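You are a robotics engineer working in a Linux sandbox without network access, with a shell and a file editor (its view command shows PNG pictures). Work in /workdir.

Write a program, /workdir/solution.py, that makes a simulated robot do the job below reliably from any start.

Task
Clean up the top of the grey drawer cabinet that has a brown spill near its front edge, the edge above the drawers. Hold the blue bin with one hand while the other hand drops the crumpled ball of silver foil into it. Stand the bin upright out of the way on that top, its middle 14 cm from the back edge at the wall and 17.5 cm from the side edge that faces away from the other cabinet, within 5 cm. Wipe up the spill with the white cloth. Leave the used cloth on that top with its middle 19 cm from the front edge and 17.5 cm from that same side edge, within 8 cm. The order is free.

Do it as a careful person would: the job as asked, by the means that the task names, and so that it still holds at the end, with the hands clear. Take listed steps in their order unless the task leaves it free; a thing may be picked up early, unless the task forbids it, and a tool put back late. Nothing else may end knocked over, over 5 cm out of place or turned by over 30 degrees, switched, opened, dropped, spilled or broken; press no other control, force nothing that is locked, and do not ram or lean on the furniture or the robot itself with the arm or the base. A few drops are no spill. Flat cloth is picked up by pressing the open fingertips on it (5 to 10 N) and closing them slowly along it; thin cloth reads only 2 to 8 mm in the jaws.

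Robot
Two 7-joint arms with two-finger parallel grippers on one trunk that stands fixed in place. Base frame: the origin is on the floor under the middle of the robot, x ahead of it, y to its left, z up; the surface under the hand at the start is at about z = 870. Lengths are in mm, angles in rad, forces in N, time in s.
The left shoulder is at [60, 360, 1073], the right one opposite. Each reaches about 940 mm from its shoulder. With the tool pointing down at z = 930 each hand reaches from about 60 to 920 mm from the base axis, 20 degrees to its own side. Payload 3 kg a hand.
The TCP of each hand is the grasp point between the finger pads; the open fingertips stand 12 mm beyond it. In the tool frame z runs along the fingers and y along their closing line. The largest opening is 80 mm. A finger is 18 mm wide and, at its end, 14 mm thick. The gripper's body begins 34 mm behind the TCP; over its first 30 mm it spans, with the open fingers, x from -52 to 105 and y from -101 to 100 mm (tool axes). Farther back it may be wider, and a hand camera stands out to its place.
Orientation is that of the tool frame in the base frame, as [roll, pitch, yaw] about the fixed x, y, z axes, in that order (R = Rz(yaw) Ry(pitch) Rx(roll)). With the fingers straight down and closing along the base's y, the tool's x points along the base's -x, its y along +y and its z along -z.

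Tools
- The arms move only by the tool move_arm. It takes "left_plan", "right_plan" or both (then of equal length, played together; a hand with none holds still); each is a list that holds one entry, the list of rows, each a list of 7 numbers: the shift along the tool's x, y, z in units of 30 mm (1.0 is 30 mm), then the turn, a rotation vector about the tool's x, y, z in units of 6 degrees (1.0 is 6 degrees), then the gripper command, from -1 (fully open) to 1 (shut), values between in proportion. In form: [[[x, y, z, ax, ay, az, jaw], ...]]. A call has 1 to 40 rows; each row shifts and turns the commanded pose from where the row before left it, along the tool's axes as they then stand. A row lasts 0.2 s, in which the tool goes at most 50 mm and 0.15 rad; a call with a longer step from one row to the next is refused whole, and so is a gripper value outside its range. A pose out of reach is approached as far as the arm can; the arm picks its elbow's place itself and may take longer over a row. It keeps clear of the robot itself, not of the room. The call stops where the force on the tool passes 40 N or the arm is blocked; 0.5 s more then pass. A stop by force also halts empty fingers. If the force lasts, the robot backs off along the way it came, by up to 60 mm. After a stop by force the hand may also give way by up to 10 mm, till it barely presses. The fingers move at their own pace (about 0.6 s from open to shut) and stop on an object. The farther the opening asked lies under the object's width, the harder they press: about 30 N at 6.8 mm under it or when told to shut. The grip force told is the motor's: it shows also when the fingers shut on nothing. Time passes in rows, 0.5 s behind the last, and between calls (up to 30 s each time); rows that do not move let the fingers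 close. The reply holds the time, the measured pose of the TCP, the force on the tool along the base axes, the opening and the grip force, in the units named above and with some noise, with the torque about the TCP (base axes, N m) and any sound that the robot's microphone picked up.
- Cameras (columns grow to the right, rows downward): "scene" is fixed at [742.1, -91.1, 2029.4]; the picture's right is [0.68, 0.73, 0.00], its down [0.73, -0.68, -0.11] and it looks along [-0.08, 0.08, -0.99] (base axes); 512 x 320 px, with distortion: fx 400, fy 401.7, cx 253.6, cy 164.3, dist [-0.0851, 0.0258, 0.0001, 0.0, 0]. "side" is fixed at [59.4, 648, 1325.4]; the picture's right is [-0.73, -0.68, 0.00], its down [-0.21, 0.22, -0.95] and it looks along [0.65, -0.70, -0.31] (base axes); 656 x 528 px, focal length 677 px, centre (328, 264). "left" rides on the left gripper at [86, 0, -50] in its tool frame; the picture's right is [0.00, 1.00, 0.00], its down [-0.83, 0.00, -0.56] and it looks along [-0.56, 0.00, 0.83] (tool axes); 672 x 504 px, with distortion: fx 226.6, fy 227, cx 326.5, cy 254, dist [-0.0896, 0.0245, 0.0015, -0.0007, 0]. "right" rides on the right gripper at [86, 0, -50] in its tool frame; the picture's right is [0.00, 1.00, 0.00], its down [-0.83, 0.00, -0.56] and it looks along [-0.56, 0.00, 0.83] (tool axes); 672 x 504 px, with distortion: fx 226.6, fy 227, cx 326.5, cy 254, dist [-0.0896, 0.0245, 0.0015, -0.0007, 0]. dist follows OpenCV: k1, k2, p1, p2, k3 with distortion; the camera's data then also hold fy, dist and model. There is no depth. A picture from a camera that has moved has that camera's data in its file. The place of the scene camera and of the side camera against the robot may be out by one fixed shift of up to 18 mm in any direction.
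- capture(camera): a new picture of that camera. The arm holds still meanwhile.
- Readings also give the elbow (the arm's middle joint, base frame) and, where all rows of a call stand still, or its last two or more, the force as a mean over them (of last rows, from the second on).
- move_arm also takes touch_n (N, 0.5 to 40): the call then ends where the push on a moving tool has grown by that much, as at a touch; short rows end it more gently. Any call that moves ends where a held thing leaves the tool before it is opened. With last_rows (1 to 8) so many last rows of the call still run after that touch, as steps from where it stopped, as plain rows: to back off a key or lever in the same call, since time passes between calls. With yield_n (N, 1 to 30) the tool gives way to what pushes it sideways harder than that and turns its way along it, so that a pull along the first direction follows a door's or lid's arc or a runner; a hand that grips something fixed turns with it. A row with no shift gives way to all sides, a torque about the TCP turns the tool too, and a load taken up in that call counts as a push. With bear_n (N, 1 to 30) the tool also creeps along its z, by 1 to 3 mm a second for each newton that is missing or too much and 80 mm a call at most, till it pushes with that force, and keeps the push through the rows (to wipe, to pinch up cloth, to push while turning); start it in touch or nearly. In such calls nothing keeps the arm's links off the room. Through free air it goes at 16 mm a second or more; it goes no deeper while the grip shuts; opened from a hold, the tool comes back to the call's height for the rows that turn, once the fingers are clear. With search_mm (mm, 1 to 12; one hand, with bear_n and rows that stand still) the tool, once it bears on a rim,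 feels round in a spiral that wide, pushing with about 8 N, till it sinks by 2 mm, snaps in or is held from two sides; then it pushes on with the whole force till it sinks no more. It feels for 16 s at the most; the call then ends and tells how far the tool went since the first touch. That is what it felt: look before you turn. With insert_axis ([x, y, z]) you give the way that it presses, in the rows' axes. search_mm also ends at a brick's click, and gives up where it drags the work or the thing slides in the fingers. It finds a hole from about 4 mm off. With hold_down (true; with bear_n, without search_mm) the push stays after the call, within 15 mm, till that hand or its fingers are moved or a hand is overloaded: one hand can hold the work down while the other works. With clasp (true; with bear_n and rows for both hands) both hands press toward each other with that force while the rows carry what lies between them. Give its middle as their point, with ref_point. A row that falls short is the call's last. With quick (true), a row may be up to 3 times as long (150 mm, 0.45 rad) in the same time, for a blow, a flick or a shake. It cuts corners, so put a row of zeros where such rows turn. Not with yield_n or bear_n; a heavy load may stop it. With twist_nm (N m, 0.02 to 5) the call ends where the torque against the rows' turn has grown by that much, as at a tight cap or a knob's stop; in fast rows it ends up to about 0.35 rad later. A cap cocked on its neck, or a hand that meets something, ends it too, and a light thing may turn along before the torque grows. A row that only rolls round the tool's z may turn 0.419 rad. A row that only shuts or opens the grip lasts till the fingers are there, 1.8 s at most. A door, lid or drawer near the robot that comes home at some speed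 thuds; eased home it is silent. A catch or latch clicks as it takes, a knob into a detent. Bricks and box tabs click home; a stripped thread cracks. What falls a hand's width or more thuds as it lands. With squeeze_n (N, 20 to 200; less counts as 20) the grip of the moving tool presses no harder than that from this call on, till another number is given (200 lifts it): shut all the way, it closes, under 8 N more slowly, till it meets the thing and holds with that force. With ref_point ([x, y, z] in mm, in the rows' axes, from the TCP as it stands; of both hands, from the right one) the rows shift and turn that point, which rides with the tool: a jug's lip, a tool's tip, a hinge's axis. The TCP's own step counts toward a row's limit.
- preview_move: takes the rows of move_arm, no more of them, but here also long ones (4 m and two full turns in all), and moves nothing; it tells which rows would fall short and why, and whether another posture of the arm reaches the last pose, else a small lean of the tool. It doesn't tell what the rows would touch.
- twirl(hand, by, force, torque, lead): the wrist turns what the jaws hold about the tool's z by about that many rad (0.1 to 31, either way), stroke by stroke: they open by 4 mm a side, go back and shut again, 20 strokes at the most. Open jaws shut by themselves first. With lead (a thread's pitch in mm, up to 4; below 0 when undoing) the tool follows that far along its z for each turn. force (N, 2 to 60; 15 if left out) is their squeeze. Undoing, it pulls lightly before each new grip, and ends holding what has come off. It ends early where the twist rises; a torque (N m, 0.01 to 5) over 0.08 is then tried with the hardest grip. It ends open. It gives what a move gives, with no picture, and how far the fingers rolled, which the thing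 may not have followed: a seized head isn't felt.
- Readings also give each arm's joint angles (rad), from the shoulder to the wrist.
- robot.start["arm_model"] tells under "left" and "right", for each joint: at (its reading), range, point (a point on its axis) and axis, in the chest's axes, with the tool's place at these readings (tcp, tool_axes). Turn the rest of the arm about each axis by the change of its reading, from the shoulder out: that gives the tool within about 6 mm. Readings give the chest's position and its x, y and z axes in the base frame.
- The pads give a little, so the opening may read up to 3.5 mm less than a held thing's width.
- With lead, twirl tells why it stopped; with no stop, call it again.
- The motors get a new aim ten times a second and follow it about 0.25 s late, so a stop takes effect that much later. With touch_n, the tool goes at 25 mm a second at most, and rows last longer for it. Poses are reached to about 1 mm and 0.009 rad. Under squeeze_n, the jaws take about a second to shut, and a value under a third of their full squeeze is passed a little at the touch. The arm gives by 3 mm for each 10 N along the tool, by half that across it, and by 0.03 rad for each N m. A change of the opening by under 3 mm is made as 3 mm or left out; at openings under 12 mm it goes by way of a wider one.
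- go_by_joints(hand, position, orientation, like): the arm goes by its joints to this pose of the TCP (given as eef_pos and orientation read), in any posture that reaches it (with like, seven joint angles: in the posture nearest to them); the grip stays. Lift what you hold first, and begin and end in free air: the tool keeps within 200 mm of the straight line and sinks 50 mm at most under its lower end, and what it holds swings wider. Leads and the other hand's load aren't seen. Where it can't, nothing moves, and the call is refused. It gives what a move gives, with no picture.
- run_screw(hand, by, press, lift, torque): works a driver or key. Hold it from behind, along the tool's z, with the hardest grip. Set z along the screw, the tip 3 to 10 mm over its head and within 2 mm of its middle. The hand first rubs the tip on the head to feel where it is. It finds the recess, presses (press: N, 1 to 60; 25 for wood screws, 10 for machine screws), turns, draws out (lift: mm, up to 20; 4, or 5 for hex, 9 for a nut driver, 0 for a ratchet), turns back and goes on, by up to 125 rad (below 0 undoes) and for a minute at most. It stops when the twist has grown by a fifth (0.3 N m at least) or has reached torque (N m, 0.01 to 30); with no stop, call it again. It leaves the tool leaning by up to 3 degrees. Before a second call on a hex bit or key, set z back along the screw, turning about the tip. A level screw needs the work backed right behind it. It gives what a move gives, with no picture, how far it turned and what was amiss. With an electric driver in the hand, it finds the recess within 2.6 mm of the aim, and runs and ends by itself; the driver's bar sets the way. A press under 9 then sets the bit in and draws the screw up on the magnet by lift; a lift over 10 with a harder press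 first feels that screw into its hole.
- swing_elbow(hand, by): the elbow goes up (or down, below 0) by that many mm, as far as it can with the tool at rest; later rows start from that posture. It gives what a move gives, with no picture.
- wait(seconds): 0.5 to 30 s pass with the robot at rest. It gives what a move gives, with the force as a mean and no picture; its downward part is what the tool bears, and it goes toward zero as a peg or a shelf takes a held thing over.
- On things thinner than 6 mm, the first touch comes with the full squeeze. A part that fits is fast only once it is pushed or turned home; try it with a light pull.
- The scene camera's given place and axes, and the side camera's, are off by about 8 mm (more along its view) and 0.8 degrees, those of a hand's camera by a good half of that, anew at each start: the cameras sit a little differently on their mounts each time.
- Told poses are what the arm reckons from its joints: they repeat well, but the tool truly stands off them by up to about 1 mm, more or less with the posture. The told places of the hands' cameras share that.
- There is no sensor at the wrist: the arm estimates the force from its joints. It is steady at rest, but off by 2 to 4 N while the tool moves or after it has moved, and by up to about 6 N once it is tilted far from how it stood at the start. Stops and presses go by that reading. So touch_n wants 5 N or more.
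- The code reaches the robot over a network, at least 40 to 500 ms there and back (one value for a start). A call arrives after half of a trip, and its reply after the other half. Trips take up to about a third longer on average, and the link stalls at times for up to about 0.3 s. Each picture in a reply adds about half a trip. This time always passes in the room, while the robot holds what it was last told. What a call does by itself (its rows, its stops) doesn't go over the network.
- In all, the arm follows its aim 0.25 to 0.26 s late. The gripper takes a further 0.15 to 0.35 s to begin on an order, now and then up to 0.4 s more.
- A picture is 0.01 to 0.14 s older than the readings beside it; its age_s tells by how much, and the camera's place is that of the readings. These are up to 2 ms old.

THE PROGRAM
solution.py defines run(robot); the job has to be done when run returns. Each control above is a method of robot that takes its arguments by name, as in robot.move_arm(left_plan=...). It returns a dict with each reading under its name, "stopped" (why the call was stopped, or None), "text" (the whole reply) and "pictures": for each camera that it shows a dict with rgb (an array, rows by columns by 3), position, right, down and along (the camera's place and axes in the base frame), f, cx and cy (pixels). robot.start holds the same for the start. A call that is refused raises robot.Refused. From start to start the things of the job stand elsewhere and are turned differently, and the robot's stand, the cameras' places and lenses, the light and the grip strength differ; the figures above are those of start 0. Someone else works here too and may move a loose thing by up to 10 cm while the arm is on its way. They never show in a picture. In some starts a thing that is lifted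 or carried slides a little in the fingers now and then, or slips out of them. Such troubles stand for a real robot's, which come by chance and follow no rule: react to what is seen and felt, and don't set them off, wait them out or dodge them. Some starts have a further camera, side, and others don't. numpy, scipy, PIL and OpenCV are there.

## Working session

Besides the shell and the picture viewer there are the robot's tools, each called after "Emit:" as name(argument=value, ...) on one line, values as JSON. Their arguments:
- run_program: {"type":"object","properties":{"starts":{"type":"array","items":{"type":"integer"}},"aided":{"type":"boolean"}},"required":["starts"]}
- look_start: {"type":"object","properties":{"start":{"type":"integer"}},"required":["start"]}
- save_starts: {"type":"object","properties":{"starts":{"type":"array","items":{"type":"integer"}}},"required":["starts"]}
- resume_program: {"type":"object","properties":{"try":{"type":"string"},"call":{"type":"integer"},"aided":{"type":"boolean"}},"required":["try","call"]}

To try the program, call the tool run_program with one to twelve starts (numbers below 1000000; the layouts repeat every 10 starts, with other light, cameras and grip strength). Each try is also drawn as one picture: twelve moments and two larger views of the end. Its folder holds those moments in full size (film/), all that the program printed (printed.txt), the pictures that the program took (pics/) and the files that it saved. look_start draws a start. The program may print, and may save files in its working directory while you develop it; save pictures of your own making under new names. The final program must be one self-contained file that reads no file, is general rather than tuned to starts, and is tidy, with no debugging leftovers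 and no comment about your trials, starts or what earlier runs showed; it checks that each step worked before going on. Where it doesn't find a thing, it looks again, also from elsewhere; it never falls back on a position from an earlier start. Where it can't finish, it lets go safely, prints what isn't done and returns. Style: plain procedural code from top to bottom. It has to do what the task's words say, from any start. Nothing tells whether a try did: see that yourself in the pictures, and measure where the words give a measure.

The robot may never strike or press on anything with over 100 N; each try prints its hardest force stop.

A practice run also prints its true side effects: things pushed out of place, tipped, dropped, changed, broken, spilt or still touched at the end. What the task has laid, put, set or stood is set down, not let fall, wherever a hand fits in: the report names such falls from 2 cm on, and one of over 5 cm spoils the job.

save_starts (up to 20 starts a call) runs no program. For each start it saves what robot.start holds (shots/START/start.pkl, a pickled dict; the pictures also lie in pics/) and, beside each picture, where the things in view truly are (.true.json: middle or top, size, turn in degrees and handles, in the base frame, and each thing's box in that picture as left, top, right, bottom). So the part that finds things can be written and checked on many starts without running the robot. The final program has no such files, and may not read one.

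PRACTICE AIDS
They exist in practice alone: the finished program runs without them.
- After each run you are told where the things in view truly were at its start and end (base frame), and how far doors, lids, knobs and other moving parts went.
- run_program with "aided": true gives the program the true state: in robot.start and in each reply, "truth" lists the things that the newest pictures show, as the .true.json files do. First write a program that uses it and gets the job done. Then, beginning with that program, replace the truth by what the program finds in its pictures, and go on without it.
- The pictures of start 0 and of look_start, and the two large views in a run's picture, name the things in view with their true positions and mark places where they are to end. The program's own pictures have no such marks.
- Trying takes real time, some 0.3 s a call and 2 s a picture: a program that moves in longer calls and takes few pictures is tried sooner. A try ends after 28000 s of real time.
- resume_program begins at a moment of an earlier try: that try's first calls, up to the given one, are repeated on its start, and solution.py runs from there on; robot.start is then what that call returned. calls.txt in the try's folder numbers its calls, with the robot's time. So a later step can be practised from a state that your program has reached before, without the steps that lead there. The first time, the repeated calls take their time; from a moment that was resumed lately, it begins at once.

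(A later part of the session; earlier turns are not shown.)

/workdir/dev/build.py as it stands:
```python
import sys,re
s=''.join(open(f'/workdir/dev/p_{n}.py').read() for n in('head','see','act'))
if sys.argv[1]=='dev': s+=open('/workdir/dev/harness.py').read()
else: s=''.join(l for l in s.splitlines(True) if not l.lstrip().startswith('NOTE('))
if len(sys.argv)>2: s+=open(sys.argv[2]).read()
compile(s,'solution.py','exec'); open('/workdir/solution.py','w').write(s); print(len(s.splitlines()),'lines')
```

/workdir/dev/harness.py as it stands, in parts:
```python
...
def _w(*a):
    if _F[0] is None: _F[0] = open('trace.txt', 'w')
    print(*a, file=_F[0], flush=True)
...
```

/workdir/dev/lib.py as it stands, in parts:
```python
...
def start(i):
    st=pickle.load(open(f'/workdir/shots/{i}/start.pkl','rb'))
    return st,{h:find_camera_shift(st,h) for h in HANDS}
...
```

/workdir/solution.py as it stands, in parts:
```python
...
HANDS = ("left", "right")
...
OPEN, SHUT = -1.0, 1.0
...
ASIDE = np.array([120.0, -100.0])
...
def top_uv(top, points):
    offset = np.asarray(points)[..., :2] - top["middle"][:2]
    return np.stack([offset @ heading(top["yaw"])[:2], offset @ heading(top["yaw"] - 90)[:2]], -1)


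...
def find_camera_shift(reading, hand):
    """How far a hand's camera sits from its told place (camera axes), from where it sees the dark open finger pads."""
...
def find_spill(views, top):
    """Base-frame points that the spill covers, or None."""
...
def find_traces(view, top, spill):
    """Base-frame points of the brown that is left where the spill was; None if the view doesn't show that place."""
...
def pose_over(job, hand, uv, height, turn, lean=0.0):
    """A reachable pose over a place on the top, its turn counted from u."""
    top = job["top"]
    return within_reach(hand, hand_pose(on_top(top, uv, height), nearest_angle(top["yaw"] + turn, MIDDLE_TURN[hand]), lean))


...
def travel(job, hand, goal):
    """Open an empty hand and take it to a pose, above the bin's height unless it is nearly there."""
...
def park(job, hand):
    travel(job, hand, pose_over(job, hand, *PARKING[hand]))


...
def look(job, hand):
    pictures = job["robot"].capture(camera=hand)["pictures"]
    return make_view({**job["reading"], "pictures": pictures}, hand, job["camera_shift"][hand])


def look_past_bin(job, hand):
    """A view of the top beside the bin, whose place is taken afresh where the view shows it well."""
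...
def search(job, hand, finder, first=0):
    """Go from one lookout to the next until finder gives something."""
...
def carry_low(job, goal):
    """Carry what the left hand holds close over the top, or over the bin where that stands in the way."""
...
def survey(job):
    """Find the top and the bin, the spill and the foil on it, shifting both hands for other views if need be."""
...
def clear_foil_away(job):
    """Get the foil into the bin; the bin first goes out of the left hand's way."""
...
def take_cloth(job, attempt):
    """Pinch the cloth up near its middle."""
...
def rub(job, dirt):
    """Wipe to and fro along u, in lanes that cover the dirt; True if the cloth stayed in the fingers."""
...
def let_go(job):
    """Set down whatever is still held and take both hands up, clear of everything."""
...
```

Emit:
run_program(starts=[100,211,322,433,544,655,766,877,988,1099,1201,1317])

```text
start 100: the program ran to its end; ended at 152 s after 71 calls; force stops 0; side effects: none; picture: runs/013_start100/film.png
truly, at the start (base frame, mm): parts bin middle [661.0, -19.0, 932.0], turned -138.0 degrees; foil wad middle [503.0, -68.0, 883.0], turned 17.0 degrees; tool cabinet worktop top [748.0, 44.0, 870.0], turned -135.0 degrees; white lint-free cloth middle [823.0, 156.0, 871.0], its own corners [[648.0, 145.0, 873.0], [825.0, -15.0, 871.0], [989.0, 163.0, 871.0], [811.0, 324.0, 871.0]], 100% lying open
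truly, at the end (base frame, mm): parts bin middle [763.0, -152.0, 933.0], turned 135.0 degrees; foil wad middle [811.0, -118.0, 887.0], turned -64.0 degrees; tool cabinet worktop top [748.0, 44.0, 870.0], turned -135.0 degrees; white lint-free cloth middle [593.0, 28.0, 879.0], its own corners [[584.0, 113.0, 870.0], [627.0, 6.0, 870.0], [650.0, 66.0, 871.0], [541.0, 120.0, 871.0]], 28% lying open; ball driver middle [962.0, 471.0, 881.0], turned 35.0 degrees
truly, parts that move: top tool cabinet drawer slides from 0 (shut) to 445 (open) mm: 0 at the start, 0 to 0 on the way, 0 at the end; second tool cabinet drawer slides from 0 (shut) to 445 (open) mm: 0 at the start, 0 to 0 on the way, 0 at the end; third tool cabinet drawer slides from 0 (shut) to 445 (open) mm: 0 at the start, 0 to 0 on the way, 0 at the end

start 211: the program ran to its end; ended at 163 s after 78 calls; force stops 0; side effects: none; picture: runs/013_start211/film.png
truly, at the start (base frame, mm): parts bin middle [610.0, -140.0, 932.0], turned 111.0 degrees; foil wad middle [377.0, -46.0, 883.0], turned -120.0 degrees; tool cabinet worktop top [748.0, -27.0, 870.0], turned -135.0 degrees; white lint-free cloth middle [823.0, 85.0, 871.0], its own corners [[648.0, 75.0, 873.0], [825.0, -85.0, 871.0], [989.0, 93.0, 871.0], [811.0, 253.0, 871.0]], 100% lying open
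truly, at the end (base frame, mm): parts bin middle [767.0, -220.0, 933.0], turned 135.0 degrees; foil wad middle [859.0, -184.0, 887.0], turned 152.0 degrees; tool cabinet worktop top [748.0, -27.0, 870.0], turned -135.0 degrees; white lint-free cloth middle [598.0, -32.0, 880.0], its own corners [[597.0, -40.0, 871.0], [648.0, 1.0, 870.0], [692.0, -37.0, 871.0], [602.0, 63.0, 871.0]], 30% lying open; ball driver middle [962.0, 401.0, 881.0], turned 35.0 degrees
truly, parts that move: top tool cabinet drawer slides from 0 (shut) to 445 (open) mm: 0 at the start, 0 to 0 on the way, 0 at the end; second tool cabinet drawer slides from 0 (shut) to 445 (open) mm: 0 at the start, 0 to 0 on the way, 0 at the end; third tool cabinet drawer slides from 0 (shut) to 445 (open) mm: 0 at the start, 0 to 0 on the way, 0 at the end

start 322: the program ran to its end; ended at 138 s after 70 calls; force stops 0; side effects: none; picture: runs/013_start322/film.png
truly, at the start (base frame, mm): parts bin middle [665.0, -70.0, 932.0], turned -45.0 degrees; foil wad middle [471.0, -47.0, 883.0], turned -140.0 degrees; tool cabinet worktop top [783.0, 9.0, 870.0], turned -135.0 degrees; white lint-free cloth middle [858.0, 121.0, 871.0], its own corners [[683.0, 110.0, 873.0], [860.0, -50.0, 871.0], [1024.0, 128.0, 871.0], [847.0, 289.0, 871.0]], 100% lying open
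truly, at the end (base frame, mm): parts bin middle [806.0, -183.0, 933.0], turned -45.0 degrees; foil wad middle [727.0, -222.0, 888.0], turned -50.0 degrees; tool cabinet worktop top [783.0, 9.0, 870.0], turned -135.0 degrees; white lint-free cloth middle [631.0, 2.0, 881.0], its own corners [[545.0, 6.0, 875.0], [638.0, 0.0, 870.0], [697.0, 35.0, 871.0], [650.0, 89.0, 871.0]], 28% lying open
truly, parts that move: top tool cabinet drawer slides from 0 (shut) to 445 (open) mm: 0 at the start, 0 to 0 on the way, 0 at the end; second tool cabinet drawer slides from 0 (shut) to 445 (open) mm: 0 at the start, 0 to 0 on the way, 0 at the end

start 433: the program ran to its end; ended at 154 s after 71 calls; force stops 0; side effects: none; picture: runs/013_start433/film.png
truly, at the start (base frame, mm): parts bin middle [629.0, 36.0, 932.0], turned -45.0 degrees; foil wad middle [584.0, 294.0, 883.0], turned 36.0 degrees; tool cabinet worktop top [748.0, 115.0, 870.0], turned -135.0 degrees; white lint-free cloth middle [823.0, 227.0, 871.0], its own corners [[648.0, 216.0, 873.0], [825.0, 56.0, 871.0], [989.0, 234.0, 871.0], [811.0, 395.0, 871.0]], 100% lying open
truly, at the end (base frame, mm): parts bin middle [765.0, -73.0, 933.0], turned -44.0 degrees; foil wad middle [754.0, -102.0, 888.0], turned -69.0 degrees; tool cabinet worktop top [748.0, 115.0, 870.0], turned -135.0 degrees; white lint-free cloth middle [594.0, 122.0, 880.0], its own corners [[602.0, 211.0, 872.0], [582.0, 145.0, 870.0], [638.0, 60.0, 874.0], [561.0, 218.0, 871.0]], 25% lying open; ball driver middle [962.0, 542.0, 881.0], turned 35.0 degrees
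truly, parts that move: top tool cabinet drawer slides from 0 (shut) to 445 (open) mm: 0 at the start, 0 to 0 on the way, 0 at the end; second tool cabinet drawer slides from 0 (shut) to 445 (open) mm: 0 at the start, 0 to 0 on the way, 0 at the end; third tool cabinet drawer slides from 0 (shut) to 445 (open) mm: 0 at the start, 0 to 0 on the way, 0 at the end

start 544: the program ran to its end; ended at 154 s after 79 calls; force stops 0; side effects: none; picture: runs/013_start544/film.png
truly, at the start (base frame, mm): parts bin middle [584.0, -29.0, 932.0], turned 145.0 degrees; foil wad middle [438.0, 32.0, 883.0], turned -4.0 degrees; tool cabinet worktop top [713.0, 79.0, 870.0], turned -135.0 degrees; white lint-free cloth middle [787.0, 192.0, 871.0], its own corners [[613.0, 181.0, 873.0], [790.0, 21.0, 871.0], [953.0, 199.0, 871.0], [776.0, 359.0, 871.0]], 100% lying open
truly, at the end (base frame, mm): parts bin middle [730.0, -113.0, 933.0], turned 136.0 degrees; foil wad middle [776.0, -94.0, 887.0], turned -117.0 degrees; tool cabinet worktop top [713.0, 79.0, 870.0], turned -135.0 degrees; white lint-free cloth middle [551.0, 68.0, 880.0], its own corners [[486.0, 148.0, 880.0], [605.0, 79.0, 871.0], [625.0, 122.0, 871.0], [506.0, 149.0, 879.0]], 26% lying open; ball driver middle [926.0, 507.0, 881.0], turned 35.0 degrees
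truly, parts that move: top tool cabinet drawer slides from 0 (shut) to 445 (open) mm: 0 at the start, 0 to 0 on the way, 0 at the end; second tool cabinet drawer slides from 0 (shut) to 445 (open) mm: 0 at the start, 0 to 0 on the way, 0 at the end; third tool cabinet drawer slides from 0 (shut) to 445 (open) mm: 0 at the start, 0 to 0 on the way, 0 at the end

start 655: the program ran to its end; ended at 148 s after 70 calls; force stops 0; side effects: none; picture: runs/013_start655/film.png
truly, at the start (base frame, mm): parts bin middle [678.0, -68.0, 932.0], turned 140.0 degrees; foil wad middle [570.0, 34.0, 883.0], turned 133.0 degrees; tool cabinet worktop top [819.0, 44.0, 870.0], turned -135.0 degrees; white lint-free cloth middle [893.0, 156.0, 871.0], its own corners [[719.0, 146.0, 873.0], [896.0, -14.0, 871.0], [1059.0, 164.0, 871.0], [882.0, 324.0, 871.0]], 100% lying open
truly, at the end (base frame, mm): parts bin middle [835.0, -149.0, 933.0], turned 135.0 degrees; foil wad middle [847.0, -204.0, 888.0], turned -93.0 degrees; tool cabinet worktop top [819.0, 44.0, 870.0], turned -135.0 degrees; white lint-free cloth middle [682.0, 44.0, 878.0], its own corners [[582.0, 66.0, 871.0], [700.0, 38.0, 870.0], [769.0, 112.0, 871.0], [607.0, 108.0, 871.0]], 32% lying open
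truly, parts that move: top tool cabinet drawer slides from 0 (shut) to 445 (open) mm: 0 at the start, 0 to 0 on the way, 0 at the end; second tool cabinet drawer slides from 0 (shut) to 445 (open) mm: 0 at the start, 0 to 0 on the way, 0 at the end

start 766: the program ran to its end; ended at 158 s after 79 calls; force stops 0; side effects: none; picture: runs/013_start766/film.png
truly, at the start (base frame, mm): parts bin middle [632.0, -48.0, 932.0], turned -27.0 degrees; foil wad middle [475.0, 131.0, 883.0], turned 59.0 degrees; tool cabinet worktop top [783.0, 79.0, 870.0], turned -135.0 degrees; white lint-free cloth middle [858.0, 191.0, 871.0], its own corners [[684.0, 181.0, 873.0], [860.0, 21.0, 871.0], [1024.0, 199.0, 871.0], [847.0, 359.0, 871.0]], 100% lying open
truly, at the end (base frame, mm): parts bin middle [800.0, -111.0, 933.0], turned -45.0 degrees; foil wad middle [706.0, -144.0, 888.0], turned -92.0 degrees; tool cabinet worktop top [783.0, 79.0, 870.0], turned -135.0 degrees; white lint-free cloth middle [622.0, 75.0, 879.0], its own corners [[610.0, 141.0, 870.0], [653.0, 88.0, 871.0], [655.0, 140.0, 872.0], [568.0, 170.0, 870.0]], 28% lying open
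truly, parts that move: top tool cabinet drawer slides from 0 (shut) to 445 (open) mm: 0 at the start, 0 to 0 on the way, 0 at the end; second tool cabinet drawer slides from 0 (shut) to 445 (open) mm: 0 at the start, 0 to 0 on the way, 0 at the end; third tool cabinet drawer slides from 0 (shut) to 445 (open) mm: 0 at the start, 0 to 0 on the way, 0 at the end

start 877: the program ran to its end; ended at 179 s after 72 calls; force stops 0; side effects: none; picture: runs/013_start877/film.png
truly, at the start (base frame, mm): parts bin middle [646.0, -52.0, 932.0], turned 125.0 degrees; foil wad middle [469.0, 39.0, 883.0], turned -171.0 degrees; tool cabinet worktop top [819.0, 44.0, 870.0], turned -135.0 degrees; white lint-free cloth middle [893.0, 156.0, 871.0], its own corners [[719.0, 145.0, 873.0], [896.0, -15.0, 871.0], [1059.0, 163.0, 871.0], [882.0, 324.0, 871.0]], 100% lying open
truly, at the end (base frame, mm): parts bin middle [838.0, -150.0, 933.0], turned 136.0 degrees; foil wad middle [808.0, -248.0, 887.0], turned 172.0 degrees; tool cabinet worktop top [819.0, 44.0, 870.0], turned -135.0 degrees; white lint-free cloth middle [667.0, 35.0, 879.0], its own corners [[625.0, 115.0, 871.0], [656.0, -10.0, 884.0], [681.0, 78.0, 871.0], [639.0, 130.0, 871.0]], 24% lying open
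truly, parts that move: top tool cabinet drawer slides from 0 (shut) to 445 (open) mm: 0 at the start, 0 to 0 on the way, 0 at the end; second tool cabinet drawer slides from 0 (shut) to 445 (open) mm: 0 at the start, 0 to 0 on the way, 0 at the end; third tool cabinet drawer slides from 0 (shut) to 445 (open) mm: 0 at the start, 0 to 0 on the way, 0 at the end

start 988: the program ran to its end; ended at 155 s after 70 calls; force stops 0; side effects: none; picture: runs/013_start988/film.png
truly, at the start (base frame, mm): parts bin middle [606.0, -53.0, 932.0], turned -133.0 degrees; foil wad middle [382.0, 45.0, 883.0], turned -108.0 degrees; tool cabinet worktop top [748.0, 44.0, 870.0], turned -135.0 degrees; white lint-free cloth middle [823.0, 156.0, 871.0], its own corners [[648.0, 145.0, 873.0], [825.0, -15.0, 871.0], [989.0, 163.0, 871.0], [811.0, 324.0, 871.0]], 100% lying open
truly, at the end (base frame, mm): parts bin middle [766.0, -146.0, 932.0], turned 135.0 degrees; foil wad middle [766.0, -207.0, 887.0], turned -66.0 degrees; tool cabinet worktop top [748.0, 44.0, 870.0], turned -135.0 degrees; white lint-free cloth middle [581.0, 36.0, 881.0], its own corners [[600.0, 107.0, 870.0], [664.0, 50.0, 871.0], [651.0, 43.0, 873.0], [518.0, 122.0, 871.0]], 29% lying open; ball driver middle [962.0, 471.0, 881.0], turned 35.0 degrees
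truly, parts that move: top tool cabinet drawer slides from 0 (shut) to 445 (open) mm: 0 at the start, 0 to 0 on the way, 0 at the end; second tool cabinet drawer slides from 0 (shut) to 445 (open) mm: 0 at the start, 0 to 0 on the way, 0 at the end; third tool cabinet drawer slides from 0 (shut) to 445 (open) mm: 0 at the start, 0 to 0 on the way, 0 at the end

start 1099: the program ran to its end; ended at 153 s after 73 calls; force stops 0; side effects: none; picture: runs/013_start1099/film.png
truly, at the start (base frame, mm): parts bin middle [629.0, -35.0, 932.0], turned -45.0 degrees; foil wad middle [470.0, 48.0, 883.0], turned -67.0 degrees; tool cabinet worktop top [748.0, 44.0, 870.0], turned -135.0 degrees; white lint-free cloth middle [823.0, 156.0, 871.0], its own corners [[648.0, 145.0, 873.0], [825.0, -15.0, 871.0], [989.0, 163.0, 871.0], [811.0, 324.0, 871.0]], 100% lying open
truly, at the end (base frame, mm): parts bin middle [765.0, -148.0, 933.0], turned -45.0 degrees; foil wad middle [771.0, -185.0, 888.0], turned 102.0 degrees; tool cabinet worktop top [748.0, 44.0, 870.0], turned -135.0 degrees; white lint-free cloth middle [595.0, 44.0, 878.0], its own corners [[593.0, 103.0, 871.0], [669.0, 44.0, 871.0], [686.0, 74.0, 871.0], [545.0, 139.0, 871.0]], 31% lying open; ball driver middle [962.0, 471.0, 881.0], turned 35.0 degrees
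truly, parts that move: top tool cabinet drawer slides from 0 (shut) to 445 (open) mm: 0 at the start, 0 to 0 on the way, 0 at the end; second tool cabinet drawer slides from 0 (shut) to 445 (open) mm: 0 at the start, 0 to 0 on the way, 0 at the end

start 1201: the program ran to its end; ended at 150 s after 70 calls; force stops 0; side effects: none; picture: runs/013_start1201/film.png
truly, at the start (base frame, mm): parts bin middle [610.0, -140.0, 932.0], turned 111.0 degrees; foil wad middle [377.0, -46.0, 883.0], turned -120.0 degrees; tool cabinet worktop top [748.0, -27.0, 870.0], turned -135.0 degrees; white lint-free cloth middle [823.0, 85.0, 871.0], its own corners [[648.0, 75.0, 873.0], [825.0, -85.0, 871.0], [989.0, 93.0, 871.0], [811.0, 253.0, 871.0]], 100% lying open
truly, at the end (base frame, mm): parts bin middle [765.0, -221.0, 933.0], turned 134.0 degrees; foil wad middle [752.0, -304.0, 887.0], turned 36.0 degrees; tool cabinet worktop top [748.0, -27.0, 870.0], turned -135.0 degrees; white lint-free cloth middle [589.0, -39.0, 880.0], its own corners [[542.0, 10.0, 879.0], [597.0, -86.0, 871.0], [680.0, -29.0, 872.0], [513.0, 52.0, 871.0]], 32% lying open; ball driver middle [962.0, 401.0, 881.0], turned 35.0 degrees
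truly, parts that move: top tool cabinet drawer slides from 0 (shut) to 445 (open) mm: 0 at the start, 0 to 0 on the way, 0 at the end; second tool cabinet drawer slides from 0 (shut) to 445 (open) mm: 0 at the start, 0 to 0 on the way, 0 at the end; third tool cabinet drawer slides from 0 (shut) to 445 (open) mm: 0 at the start, 0 to 0 on the way, 0 at the end

start 1317: the program ran to its end; ended at 150 s after 71 calls; force stops 0; side effects: none; picture: runs/013_start1317/film.png
truly, at the start (base frame, mm): parts bin middle [646.0, -52.0, 932.0], turned 125.0 degrees; foil wad middle [469.0, 39.0, 883.0], turned -171.0 degrees; tool cabinet worktop top [819.0, 44.0, 870.0], turned -135.0 degrees; white lint-free cloth middle [893.0, 156.0, 871.0], its own corners [[719.0, 145.0, 873.0], [896.0, -15.0, 871.0], [1059.0, 163.0, 871.0], [882.0, 324.0, 871.0]], 100% lying open
truly, at the end (base frame, mm): parts bin middle [833.0, -150.0, 933.0], turned 135.0 degrees; foil wad middle [798.0, -248.0, 887.0], turned 138.0 degrees; tool cabinet worktop top [819.0, 44.0, 870.0], turned -135.0 degrees; white lint-free cloth middle [663.0, 24.0, 877.0], its own corners [[541.0, 91.0, 872.0], [694.0, 17.0, 871.0], [801.0, -8.0, 871.0], [620.0, 105.0, 871.0]], 38% lying open
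truly, parts that move: top tool cabinet drawer slides from 0 (shut) to 445 (open) mm: 0 at the start, 0 to 0 on the way, 0 at the end; second tool cabinet drawer slides from 0 (shut) to 445 (open) mm: 0 at the start, 0 to 0 on the way, 0 at the end; third tool cabinet drawer slides from 0 (shut) to 445 (open) mm: 0 at the start, 0 to 0 on the way, 0 at the end
```

```bash
cd /workdir; python3 - <<'EOF'
import numpy as np
D={100:((748,44),(763,-152,135),(811,-118),(593,28)),211:((748,-27),(767,-220,135),(859,-184),(598,-32)),322:((783,9),(806,-183,-45),(727,-222),(631,2)),
433:((748,115),(765,-73,-44),(754,-102),(594,122)),544:((713,79),(730,-113,136),(776,-94),(551,68)),655:((819,44),(835,-149,135),(847,-204),(682,44)),
766:((783,79),(800,-111,-45),(706,-144),(622,75)),877:((819,44),(838,-150,136),(808,-248),(667,35)),988:((748,44),(766,-146,135),(766,-207),(581,36)),
1099:((748,44),(765,-148,-45),(771,-185),(595,44)),1201:((748,-27),(765,-221,134),(752,-304),(589,-39)),1317:((819,44),(833,-150,135),(798,-248),(663,24))}
M=np.array([[1,1],[1,-1]])/2**.5
for s,(T,b,f,c) in D.items():
    T=np.array(T);b=np.array(b[:2])
    print(s,'bin off %.0f'%np.linalg.norm(b-T-[16,-199]),'cloth off %.0f'%np.linalg.norm(c-T-[-161,-23]),'foil in bin axes',np.round(M@(f-b)))
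EOF
for d in runs/013_*; do echo "$d printed=[$(cat $d/printed.txt)] pics=$(ls $d/pics/*.png | wc -l) slips=$(grep -c 'left the tool' $d/calls.txt)"; done; head -14 runs/013_start544/calls.txt | cut -c1-200; ls runs/013_start544/pics | head -50 | tr '\n' ' '; cmp solution.py runs/013_start100/solution.py && echo same
```

```text
100 bin off 3 cloth off 9 foil in bin axes [58. 10.]
211 bin off 7 cloth off 21 foil in bin axes [91. 40.]
322 bin off 10 cloth off 18 foil in bin axes [-83. -28.]
433 bin off 11 cloth off 31 foil in bin axes [-28.  13.]
544 bin off 7 cloth off 12 foil in bin axes [46. 19.]
655 bin off 6 cloth off 33 foil in bin axes [-30.  47.]
766 bin off 9 cloth off 19 foil in bin axes [-90. -43.]
877 bin off 6 cloth off 17 foil in bin axes [-91.  48.]
988 bin off 9 cloth off 16 foil in bin axes [-43.  43.]
1099 bin off 7 cloth off 24 foil in bin axes [-22.  30.]
1201 bin off 5 cloth off 11 foil in bin axes [-68.  49.]
1317 bin off 5 cloth off 6 foil in bin axes [-94.  45.]
runs/013_start100 printed=[] pics=20 slips=0
runs/013_start1099 printed=[] pics=21 slips=0
runs/013_start1201 printed=[] pics=20 slips=0
runs/013_start1317 printed=[] pics=20 slips=0
runs/013_start211 printed=[] pics=21 slips=0
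runs/013_start322 printed=[] pics=20 slips=0
runs/013_start433 printed=[] pics=20 slips=0
runs/013_start544 printed=[] pics=22 slips=0
runs/013_start655 printed=[] pics=20 slips=0
runs/013_start766 printed=[] pics=22 slips=0
runs/013_start877 printed=[] pics=20 slips=0
runs/013_start988 printed=[] pics=20 slips=0
1 3.6 s move_arm
2 6.1 s move_arm
3 6.2 s capture
4 7.3 s move_arm
5 9.5 s move_arm
6 11.1 s move_arm
7 13.8 s move_arm
8 15.5 s move_arm
9 16.3 s move_arm
10 16.4 s capture
11 17.3 s move_arm
12 17.5 s capture
13 18.6 s move_arm
14 20.8 s move_arm
000_left.json 000_left.png 000_right.json 000_right.png 000_scene.json 000_scene.png 000_side.json 000_side.png 004_right.json 004_right.png 012_right.json 012_right.png 014_right.json 014_right.png 025_right.json 025_right.png 029_left.json 029_left.png 031_left.json 031_left.png 040_right.json 040_right.png 048_left.json 048_left.png 062_right.json 062_right.png 063_right.json 063_right.png 067_left.json 067_left.png 068_left.json 068_left.png 070_left.json 070_left.png 086_right.json 086_right.png 088_right.json 088_right.png 097_left.json 097_left.png 100_left.json 100_left.png 101_right.json 101_right.png same
```

View /workdir/runs/013_start544/film.png

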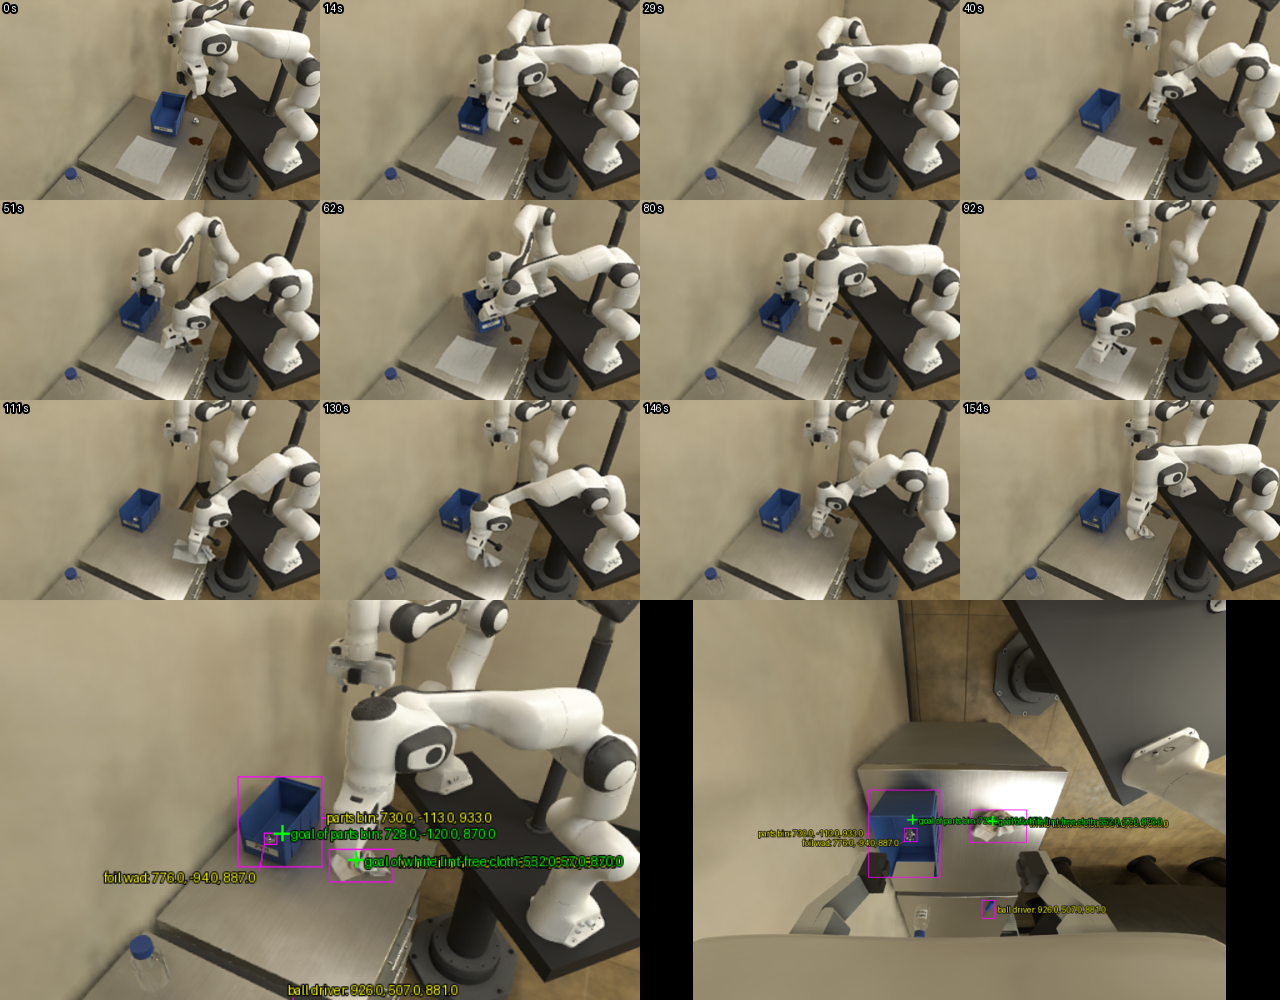

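```bash
cd /workdir; for s in 100 211 322 433 544 655 766 877 988 1099 1201 1317; do printf "%5s " $s; awk '{printf ($4=="capture"?"C":"m")}' runs/013_start$s/calls.txt; echo; done
python3 - <<'EOF'
import glob,cv2,numpy as np
ims=[]
for s in (100,211,322,433,544,655,766,877,988,1099,1201,1317):
    f=sorted(glob.glob(f'/workdir/runs/013_start{s}/pics/*_right.png'))
    for k in (-3,-2):
        im=cv2.imread(f[k])[110:350,190:470].copy(); cv2.putText(im,f"{s} {f[k][-13:-10]}",(4,16),0,.55,(0,0,255),2); ims.append(im)
cv2.imwrite('/workdir/view/a.png',np.vstack([np.hstack(ims[k:k+6]) for k in range(0,24,6)]))
EOF
```

```text
  100 mmCmmmmmmmmCmmCmCmmmmmCmmmmmCmmmmmmmmmmCCmmCCmCmmmmmmmmmmmCmCmmmmmmCmCC
  211 mmCmmmmmmmmCmmCmCmmmmmCmmmmmCmmmmmmCmmmmmmmmmmmCCmmCCmCmmmmmmmmmmCmCmmmmmmCmCC
  322 mmCmmmmmmmmCmmCmCmmmmmCmmmmmCmmmmmmmmmmCCmmCCmCmmmmmmmmmmCmCmmmmmmCmCC
  433 mmCmmmmmmmmCmmCmCmmmmmCmmmmmCmmmmmmmmmmCCmmCCmCmmmmmmmmmmmCmCmmmmmmCmCC
  544 mmCmmmmmmCmCmmmmmmmmCmmCmCmmmmmCmmmmmCmmmmmmmmmmCCmmCCmCmmmmmmmmmmCmCmmmmmmCmCC
  655 mmCmmmmmmmmCmmCmCmmmmmCmmmmmCmmmmmmmmmmCCmmCCmCmmmmmmmmmmCmCmmmmmmCmCC
  766 mmCmmmmmmCmCmmmmmmmmCmmCmCmmmmmCmmmmmCmmmmmmmmmmCCmmCCmCmmmmmmmmmmCmCmmmmmmCmCC
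  877 mmCmmmmmmmmCmmCmCmmmmmCmmmmmCmmmmmmmmmmCCmmCCmCmmmmmmmmmmmCmCmmmmmmmCmCC
  988 mmCmmmmmmmmCmmCmCmmmmmCmmmmmCmmmmmmmmmmCCmmCCmCmmmmmmmmmmCmCmmmmmmCmCC
 1099 mmCmCmmmmmmmmCmmCmCmmmmmCmmmmmCmmmmmmmmmmCCmmCCmCmmmmmmmmmmCmCmmmmmmmCmCC
 1201 mmCmmmmmmmmCmmCmCmmmmmCmmmmmCmmmmmmmmmmCCmmCCmCmmmmmmmmmmCmCmmmmmmCmCC
 1317 mmCmmmmmmmmCmmCmCmmmmmCmmmmmCmmmmmmmmmmCCmmCCmCmmmmmmmmmmmCmCmmmmmmCmCC
```

View /workdir/view/a.png

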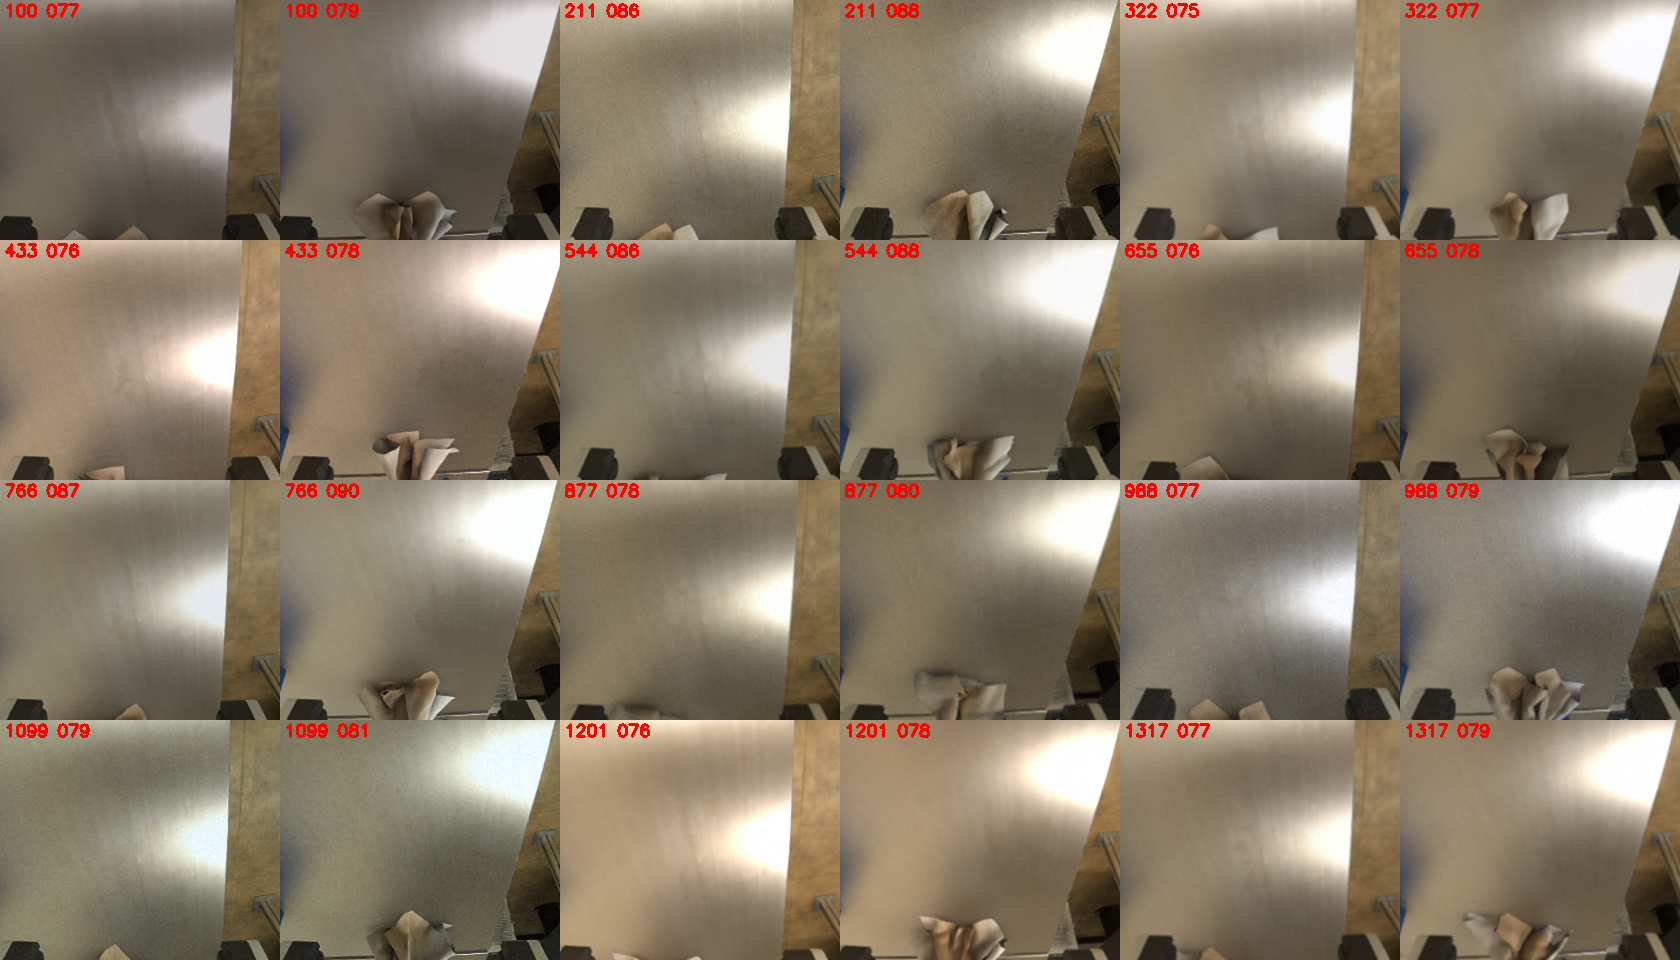

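```bash
cd /workdir; python3 - <<'EOF'
import glob,cv2,numpy as np
ims=[];enh=[]
for d in ('013_start433','013_start655','013_start322','013_start100','012_start59','012_start53'):
    f=sorted(glob.glob(f'/workdir/runs/{d}/pics/*_right.png'))[-3]
    im=cv2.imread(f)[180:320,255:395].astype(np.float32)
    e=np.clip(128+8*(cv2.GaussianBlur(im,(0,0),.8)-cv2.GaussianBlur(im,(0,0),12)),0,255)
    a=cv2.resize(im.astype(np.uint8),None,fx=2,fy=2,interpolation=cv2.INTER_CUBIC); cv2.putText(a,d,(4,16),0,.55,(0,0,255),2)
    ims.append(a); enh.append(cv2.resize(e.astype(np.uint8),None,fx=2,fy=2,interpolation=cv2.INTER_CUBIC))
cv2.imwrite('/workdir/view/a.png',np.vstack([np.hstack(ims),np.hstack(enh)]))
EOF
```

```text
(no output)
```

View /workdir/view/a.png

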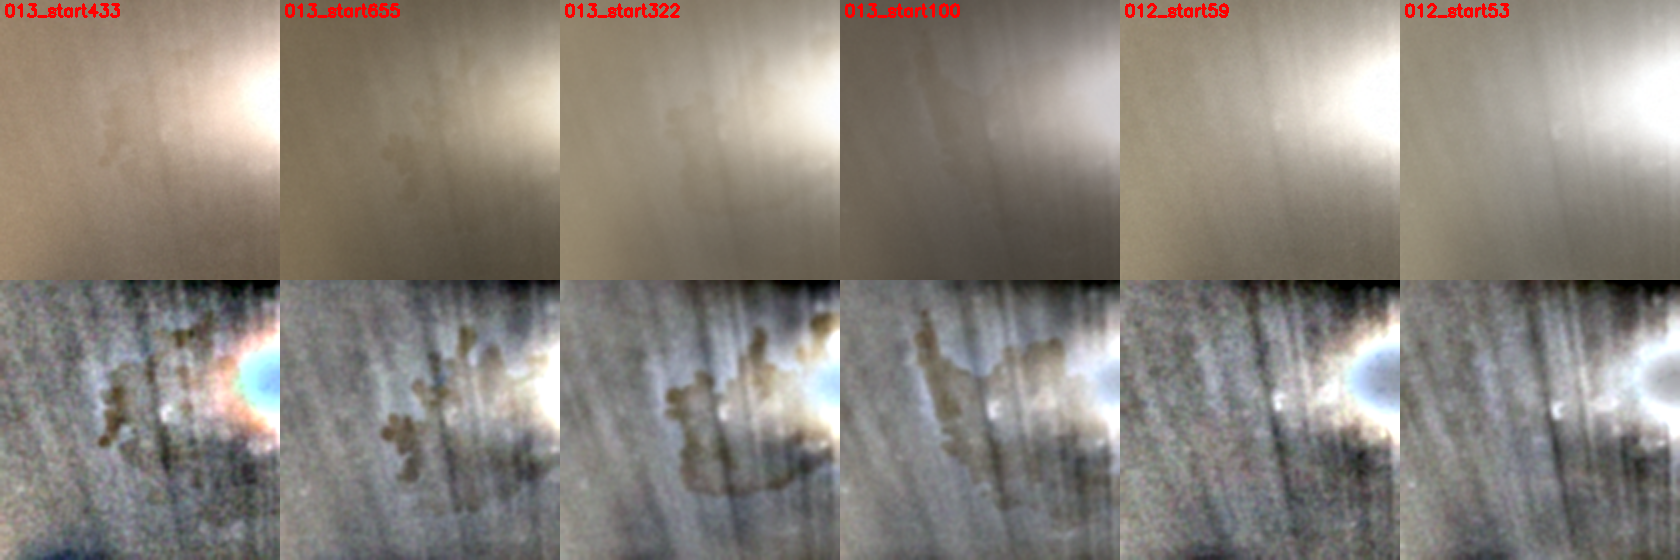

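```bash
cd /workdir; cp solution.py dev/final_v1.py; cat > dev/x_wipe.py <<'EOF'

def _peek(job):
    middle = top_uv(job["top"], job["spill"].mean(0))
    travel(job, "right", pose_over(job, "right", middle + (-60, 20), 150, 170, 0))
    find_traces(look(job, "right"), job["top"], job["spill"])
def _run0(robot):
    job = {"robot": robot, "reading": robot.start, "jaw": {hand: OPEN for hand in HANDS},
           "camera_shift": {hand: find_camera_shift(robot.start, hand) for hand in HANDS},
           "top": None, "bin": None, "spill": None, "foil": None, "wiped": False}
    survey(job)
    clear_foil_away(job)
    let_go(job)
    spill = search(job, "left", lambda: find_spill(look_past_bin(job, "left"), job["top"]))
    job["spill"] = np.vstack([job["spill"], spill])
    take_cloth(job, 0)
    for k in range(3):
        rub(job, job["spill"])
        carry_low(job, pose_over(job, "left", ASIDE, 90, 90))
        _peek(job)
        if k == 0 and robot.start["left_eef_pos"][0] % 2 < 1:
            robot.r.wait(seconds=30); _w('waited'); _peek(job)
        park(job, "right")
EOF
python3 dev/build.py dev dev/x_wipe.py
```

```text
999 lines
```

Emit:
run_program(starts=[63,65,70,72,74,77], aided=true)

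```text
start 63: the program ran to its end; ended at 211 s after 80 calls; force stops 0; side effects: wipe cloth is still touched; picture: runs/014_start63/film.png
truly, at the start (base frame, mm): parts bin middle [629.0, 35.0, 932.0], turned -45.0 degrees; foil wad middle [584.0, 294.0, 883.0], turned 36.0 degrees; tool cabinet worktop top [748.0, 115.0, 870.0], turned -135.0 degrees; white lint-free cloth middle [823.0, 227.0, 871.0], its own corners [[648.0, 216.0, 873.0], [825.0, 56.0, 871.0], [989.0, 234.0, 871.0], [811.0, 394.0, 871.0]], 100% lying open
truly, at the end (base frame, mm): parts bin middle [767.0, -80.0, 933.0], turned -46.0 degrees; foil wad middle [773.0, -87.0, 888.0], turned 146.0 degrees; tool cabinet worktop top [748.0, 115.0, 870.0], turned -135.0 degrees; white lint-free cloth middle [736.0, 254.0, 898.0], its own corners [[658.0, 221.0, 871.0], [686.0, 224.0, 870.0], [748.0, 275.0, 871.0], [685.0, 338.0, 871.0]], 21% lying open; top tool cabinet drawer middle [701.0, 161.0, 744.0], slid to 0.0 (shut 0.0, open 445.0); ball driver middle [962.0, 542.0, 881.0], turned 35.0 degrees; second tool cabinet drawer middle [701.0, 161.0, 609.0], slid to 0.0 (shut 0.0, open 445.0); lab bottle middle [1181.0, 304.0, 938.0], turned -45.0 degrees; cap middle [1181.0, 304.0, 999.0], turned -45.0 degrees
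truly, parts that move: top tool cabinet drawer slides from 0 (shut) to 445 (open) mm: 0 at the start, 0 to 0 on the way, 0 at the end; second tool cabinet drawer slides from 0 (shut) to 445 (open) mm: 0 at the start, 0 to 0 on the way, 0 at the end; third tool cabinet drawer slides from 0 (shut) to 445 (open) mm: 0 at the start, 0 to 0 on the way, 0 at the end

start 65: the program ran to its end; ended at 208 s after 97 calls; force stops 0; side effects: wipe cloth is still touched; picture: runs/014_start65/film.png
truly, at the start (base frame, mm): parts bin middle [678.0, -69.0, 932.0], turned 140.0 degrees; foil wad middle [570.0, 34.0, 883.0], turned 133.0 degrees; tool cabinet worktop top [819.0, 44.0, 870.0], turned -135.0 degrees; white lint-free cloth middle [893.0, 156.0, 871.0], its own corners [[719.0, 145.0, 873.0], [896.0, -15.0, 871.0], [1059.0, 163.0, 871.0], [882.0, 324.0, 871.0]], 100% lying open
truly, at the end (base frame, mm): parts bin middle [838.0, -144.0, 933.0], turned 136.0 degrees; foil wad middle [815.0, -231.0, 887.0], turned 88.0 degrees; tool cabinet worktop top [819.0, 44.0, 870.0], turned -135.0 degrees; white lint-free cloth middle [815.0, 184.0, 903.0], its own corners [[755.0, 240.0, 871.0], [787.0, 116.0, 900.0], [809.0, 209.0, 870.0], [795.0, 272.0, 875.0]], 20% lying open; top tool cabinet drawer middle [772.0, 90.0, 744.0], slid to 0.0 (shut 0.0, open 445.0); ball driver middle [1033.0, 471.0, 881.0], turned 35.0 degrees; second tool cabinet drawer middle [772.0, 90.0, 609.0], slid to 0.0 (shut 0.0, open 445.0); lab bottle middle [1252.0, 233.0, 938.0], turned -45.0 degrees; cap middle [1252.0, 233.0, 999.0], turned -45.0 degrees
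truly, parts that move: top tool cabinet drawer slides from 0 (shut) to 445 (open) mm: 0 at the start, 0 to 0 on the way, 0 at the end; second tool cabinet drawer slides from 0 (shut) to 445 (open) mm: 0 at the start, 0 to 0 on the way, 0 at the end; third tool cabinet drawer slides from 0 (shut) to 445 (open) mm: 0 at the start, 0 to 0 on the way, 0 at the end

start 70: the program ran to its end; ended at 217 s after 76 calls; force stops 0; side effects: wipe cloth is still touched; picture: runs/014_start70/film.png
truly, at the start (base frame, mm): parts bin middle [661.0, -19.0, 932.0], turned -138.0 degrees; foil wad middle [503.0, -68.0, 883.0], turned 17.0 degrees; tool cabinet worktop top [748.0, 44.0, 870.0], turned -135.0 degrees; white lint-free cloth middle [823.0, 156.0, 871.0], its own corners [[648.0, 146.0, 873.0], [825.0, -14.0, 871.0], [989.0, 164.0, 871.0], [811.0, 324.0, 871.0]], 100% lying open
truly, at the end (base frame, mm): parts bin middle [768.0, -145.0, 933.0], turned 135.0 degrees; foil wad middle [824.0, -112.0, 887.0], turned -51.0 degrees; tool cabinet worktop top [748.0, 44.0, 870.0], turned -135.0 degrees; white lint-free cloth middle [747.0, 203.0, 903.0], its own corners [[674.0, 242.0, 872.0], [736.0, 147.0, 870.0], [742.0, 212.0, 871.0], [705.0, 290.0, 871.0]], 19% lying open; top tool cabinet drawer middle [701.0, 91.0, 744.0], slid to 0.0 (shut 0.0, open 445.0); ball driver middle [962.0, 472.0, 881.0], turned 35.0 degrees; second tool cabinet drawer middle [701.0, 91.0, 609.0], slid to 0.0 (shut 0.0, open 445.0); lab bottle middle [1181.0, 234.0, 938.0], turned -45.0 degrees; cap middle [1181.0, 234.0, 999.0], turned -45.0 degrees
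truly, parts that move: top tool cabinet drawer slides from 0 (shut) to 445 (open) mm: 0 at the start, 0 to 0 on the way, 0 at the end; second tool cabinet drawer slides from 0 (shut) to 445 (open) mm: 0 at the start, 0 to 0 on the way, 0 at the end; third tool cabinet drawer slides from 0 (shut) to 445 (open) mm: 0 at the start, 0 to 0 on the way, 0 at the end

start 72: the program ran to its end; ended at 203 s after 75 calls; force stops 0; side effects: wipe cloth is still touched; picture: runs/014_start72/film.png
truly, at the start (base frame, mm): parts bin middle [665.0, -71.0, 932.0], turned -45.0 degrees; foil wad middle [471.0, -47.0, 883.0], turned -140.0 degrees; tool cabinet worktop top [783.0, 8.0, 870.0], turned -135.0 degrees; white lint-free cloth middle [858.0, 120.0, 871.0], its own corners [[684.0, 110.0, 873.0], [860.0, -50.0, 871.0], [1024.0, 128.0, 871.0], [847.0, 288.0, 871.0]], 100% lying open
truly, at the end (base frame, mm): parts bin middle [799.0, -185.0, 932.0], turned -46.0 degrees; foil wad middle [753.0, -254.0, 888.0], turned 65.0 degrees; tool cabinet worktop top [783.0, 8.0, 870.0], turned -135.0 degrees; white lint-free cloth middle [779.0, 160.0, 905.0], its own corners [[687.0, 160.0, 872.0], [785.0, 94.0, 871.0], [804.0, 164.0, 871.0], [745.0, 237.0, 871.0]], 22% lying open; top tool cabinet drawer middle [737.0, 55.0, 744.0], slid to 0.0 (shut 0.0, open 445.0); ball driver middle [997.0, 436.0, 881.0], turned 35.0 degrees; second tool cabinet drawer middle [737.0, 55.0, 609.0], slid to 0.0 (shut 0.0, open 445.0); lab bottle middle [1216.0, 198.0, 938.0], turned -45.0 degrees; cap middle [1216.0, 198.0, 999.0], turned -45.0 degrees
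truly, parts that move: top tool cabinet drawer slides from 0 (shut) to 445 (open) mm: 0 at the start, 0 to 0 on the way, 0 at the end; second tool cabinet drawer slides from 0 (shut) to 445 (open) mm: 0 at the start, 0 to 0 on the way, 0 at the end; third tool cabinet drawer slides from 0 (shut) to 445 (open) mm: 0 at the start, 0 to 0 on the way, 0 at the end

start 74: the program ran to its end; ended at 192 s after 76 calls; force stops 0; side effects: wipe cloth is still touched; picture: runs/014_start74/film.png
truly, at the start (base frame, mm): parts bin middle [584.0, -29.0, 932.0], turned 145.0 degrees; foil wad middle [438.0, 32.0, 883.0], turned -4.0 degrees; tool cabinet worktop top [713.0, 79.0, 870.0], turned -135.0 degrees; white lint-free cloth middle [787.0, 192.0, 871.0], its own corners [[613.0, 181.0, 873.0], [790.0, 21.0, 871.0], [953.0, 199.0, 871.0], [776.0, 359.0, 871.0]], 100% lying open
truly, at the end (base frame, mm): parts bin middle [728.0, -115.0, 933.0], turned 135.0 degrees; foil wad middle [771.0, -94.0, 887.0], turned -117.0 degrees; tool cabinet worktop top [713.0, 79.0, 870.0], turned -135.0 degrees; white lint-free cloth middle [711.0, 223.0, 903.0], its own corners [[618.0, 230.0, 871.0], [695.0, 147.0, 890.0], [744.0, 136.0, 871.0], [652.0, 319.0, 871.0]], 21% lying open; top tool cabinet drawer middle [666.0, 126.0, 744.0], slid to 0.0 (shut 0.0, open 445.0); ball driver middle [926.0, 507.0, 881.0], turned 35.0 degrees; second tool cabinet drawer middle [666.0, 126.0, 609.0], slid to 0.0 (shut 0.0, open 445.0); lab bottle middle [1145.0, 269.0, 938.0], turned -45.0 degrees; cap middle [1145.0, 269.0, 999.0], turned -45.0 degrees
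truly, parts that move: top tool cabinet drawer slides from 0 (shut) to 445 (open) mm: 0 at the start, 0 to 0 on the way, 0 at the end; second tool cabinet drawer slides from 0 (shut) to 445 (open) mm: 0 at the start, 0 to 0 on the way, 0 at the end; third tool cabinet drawer slides from 0 (shut) to 445 (open) mm: 0 at the start, 0 to 0 on the way, 0 at the end

start 77: the program ran to its end; ended at 188 s after 76 calls; force stops 0; side effects: wipe cloth is still touched; picture: runs/014_start77/film.png
truly, at the start (base frame, mm): parts bin middle [646.0, -52.0, 932.0], turned 125.0 degrees; foil wad middle [469.0, 39.0, 883.0], turned -171.0 degrees; tool cabinet worktop top [819.0, 44.0, 870.0], turned -135.0 degrees; white lint-free cloth middle [893.0, 156.0, 871.0], its own corners [[719.0, 146.0, 873.0], [896.0, -14.0, 871.0], [1059.0, 164.0, 871.0], [882.0, 324.0, 871.0]], 100% lying open
truly, at the end (base frame, mm): parts bin middle [838.0, -150.0, 933.0], turned 135.0 degrees; foil wad middle [809.0, -250.0, 892.0], turned -177.0 degrees; tool cabinet worktop top [819.0, 44.0, 870.0], turned -135.0 degrees; white lint-free cloth middle [815.0, 183.0, 903.0], its own corners [[770.0, 193.0, 874.0], [794.0, 108.0, 871.0], [863.0, 134.0, 871.0], [768.0, 243.0, 871.0]], 18% lying open; top tool cabinet drawer middle [772.0, 91.0, 744.0], slid to 0.0 (shut 0.0, open 445.0); ball driver middle [1032.0, 472.0, 881.0], turned 35.0 degrees; second tool cabinet drawer middle [772.0, 91.0, 609.0], slid to 0.0 (shut 0.0, open 445.0); lab bottle middle [1251.0, 234.0, 938.0], turned -45.0 degrees; cap middle [1251.0, 234.0, 999.0], turned -45.0 degrees
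truly, parts that move: top tool cabinet drawer slides from 0 (shut) to 445 (open) mm: 0 at the start, 0 to 0 on the way, 0 at the end; second tool cabinet drawer slides from 0 (shut) to 445 (open) mm: 0 at the start, 0 to 0 on the way, 0 at the end; third tool cabinet drawer slides from 0 (shut) to 445 (open) mm: 0 at the start, 0 to 0 on the way, 0 at the end
```

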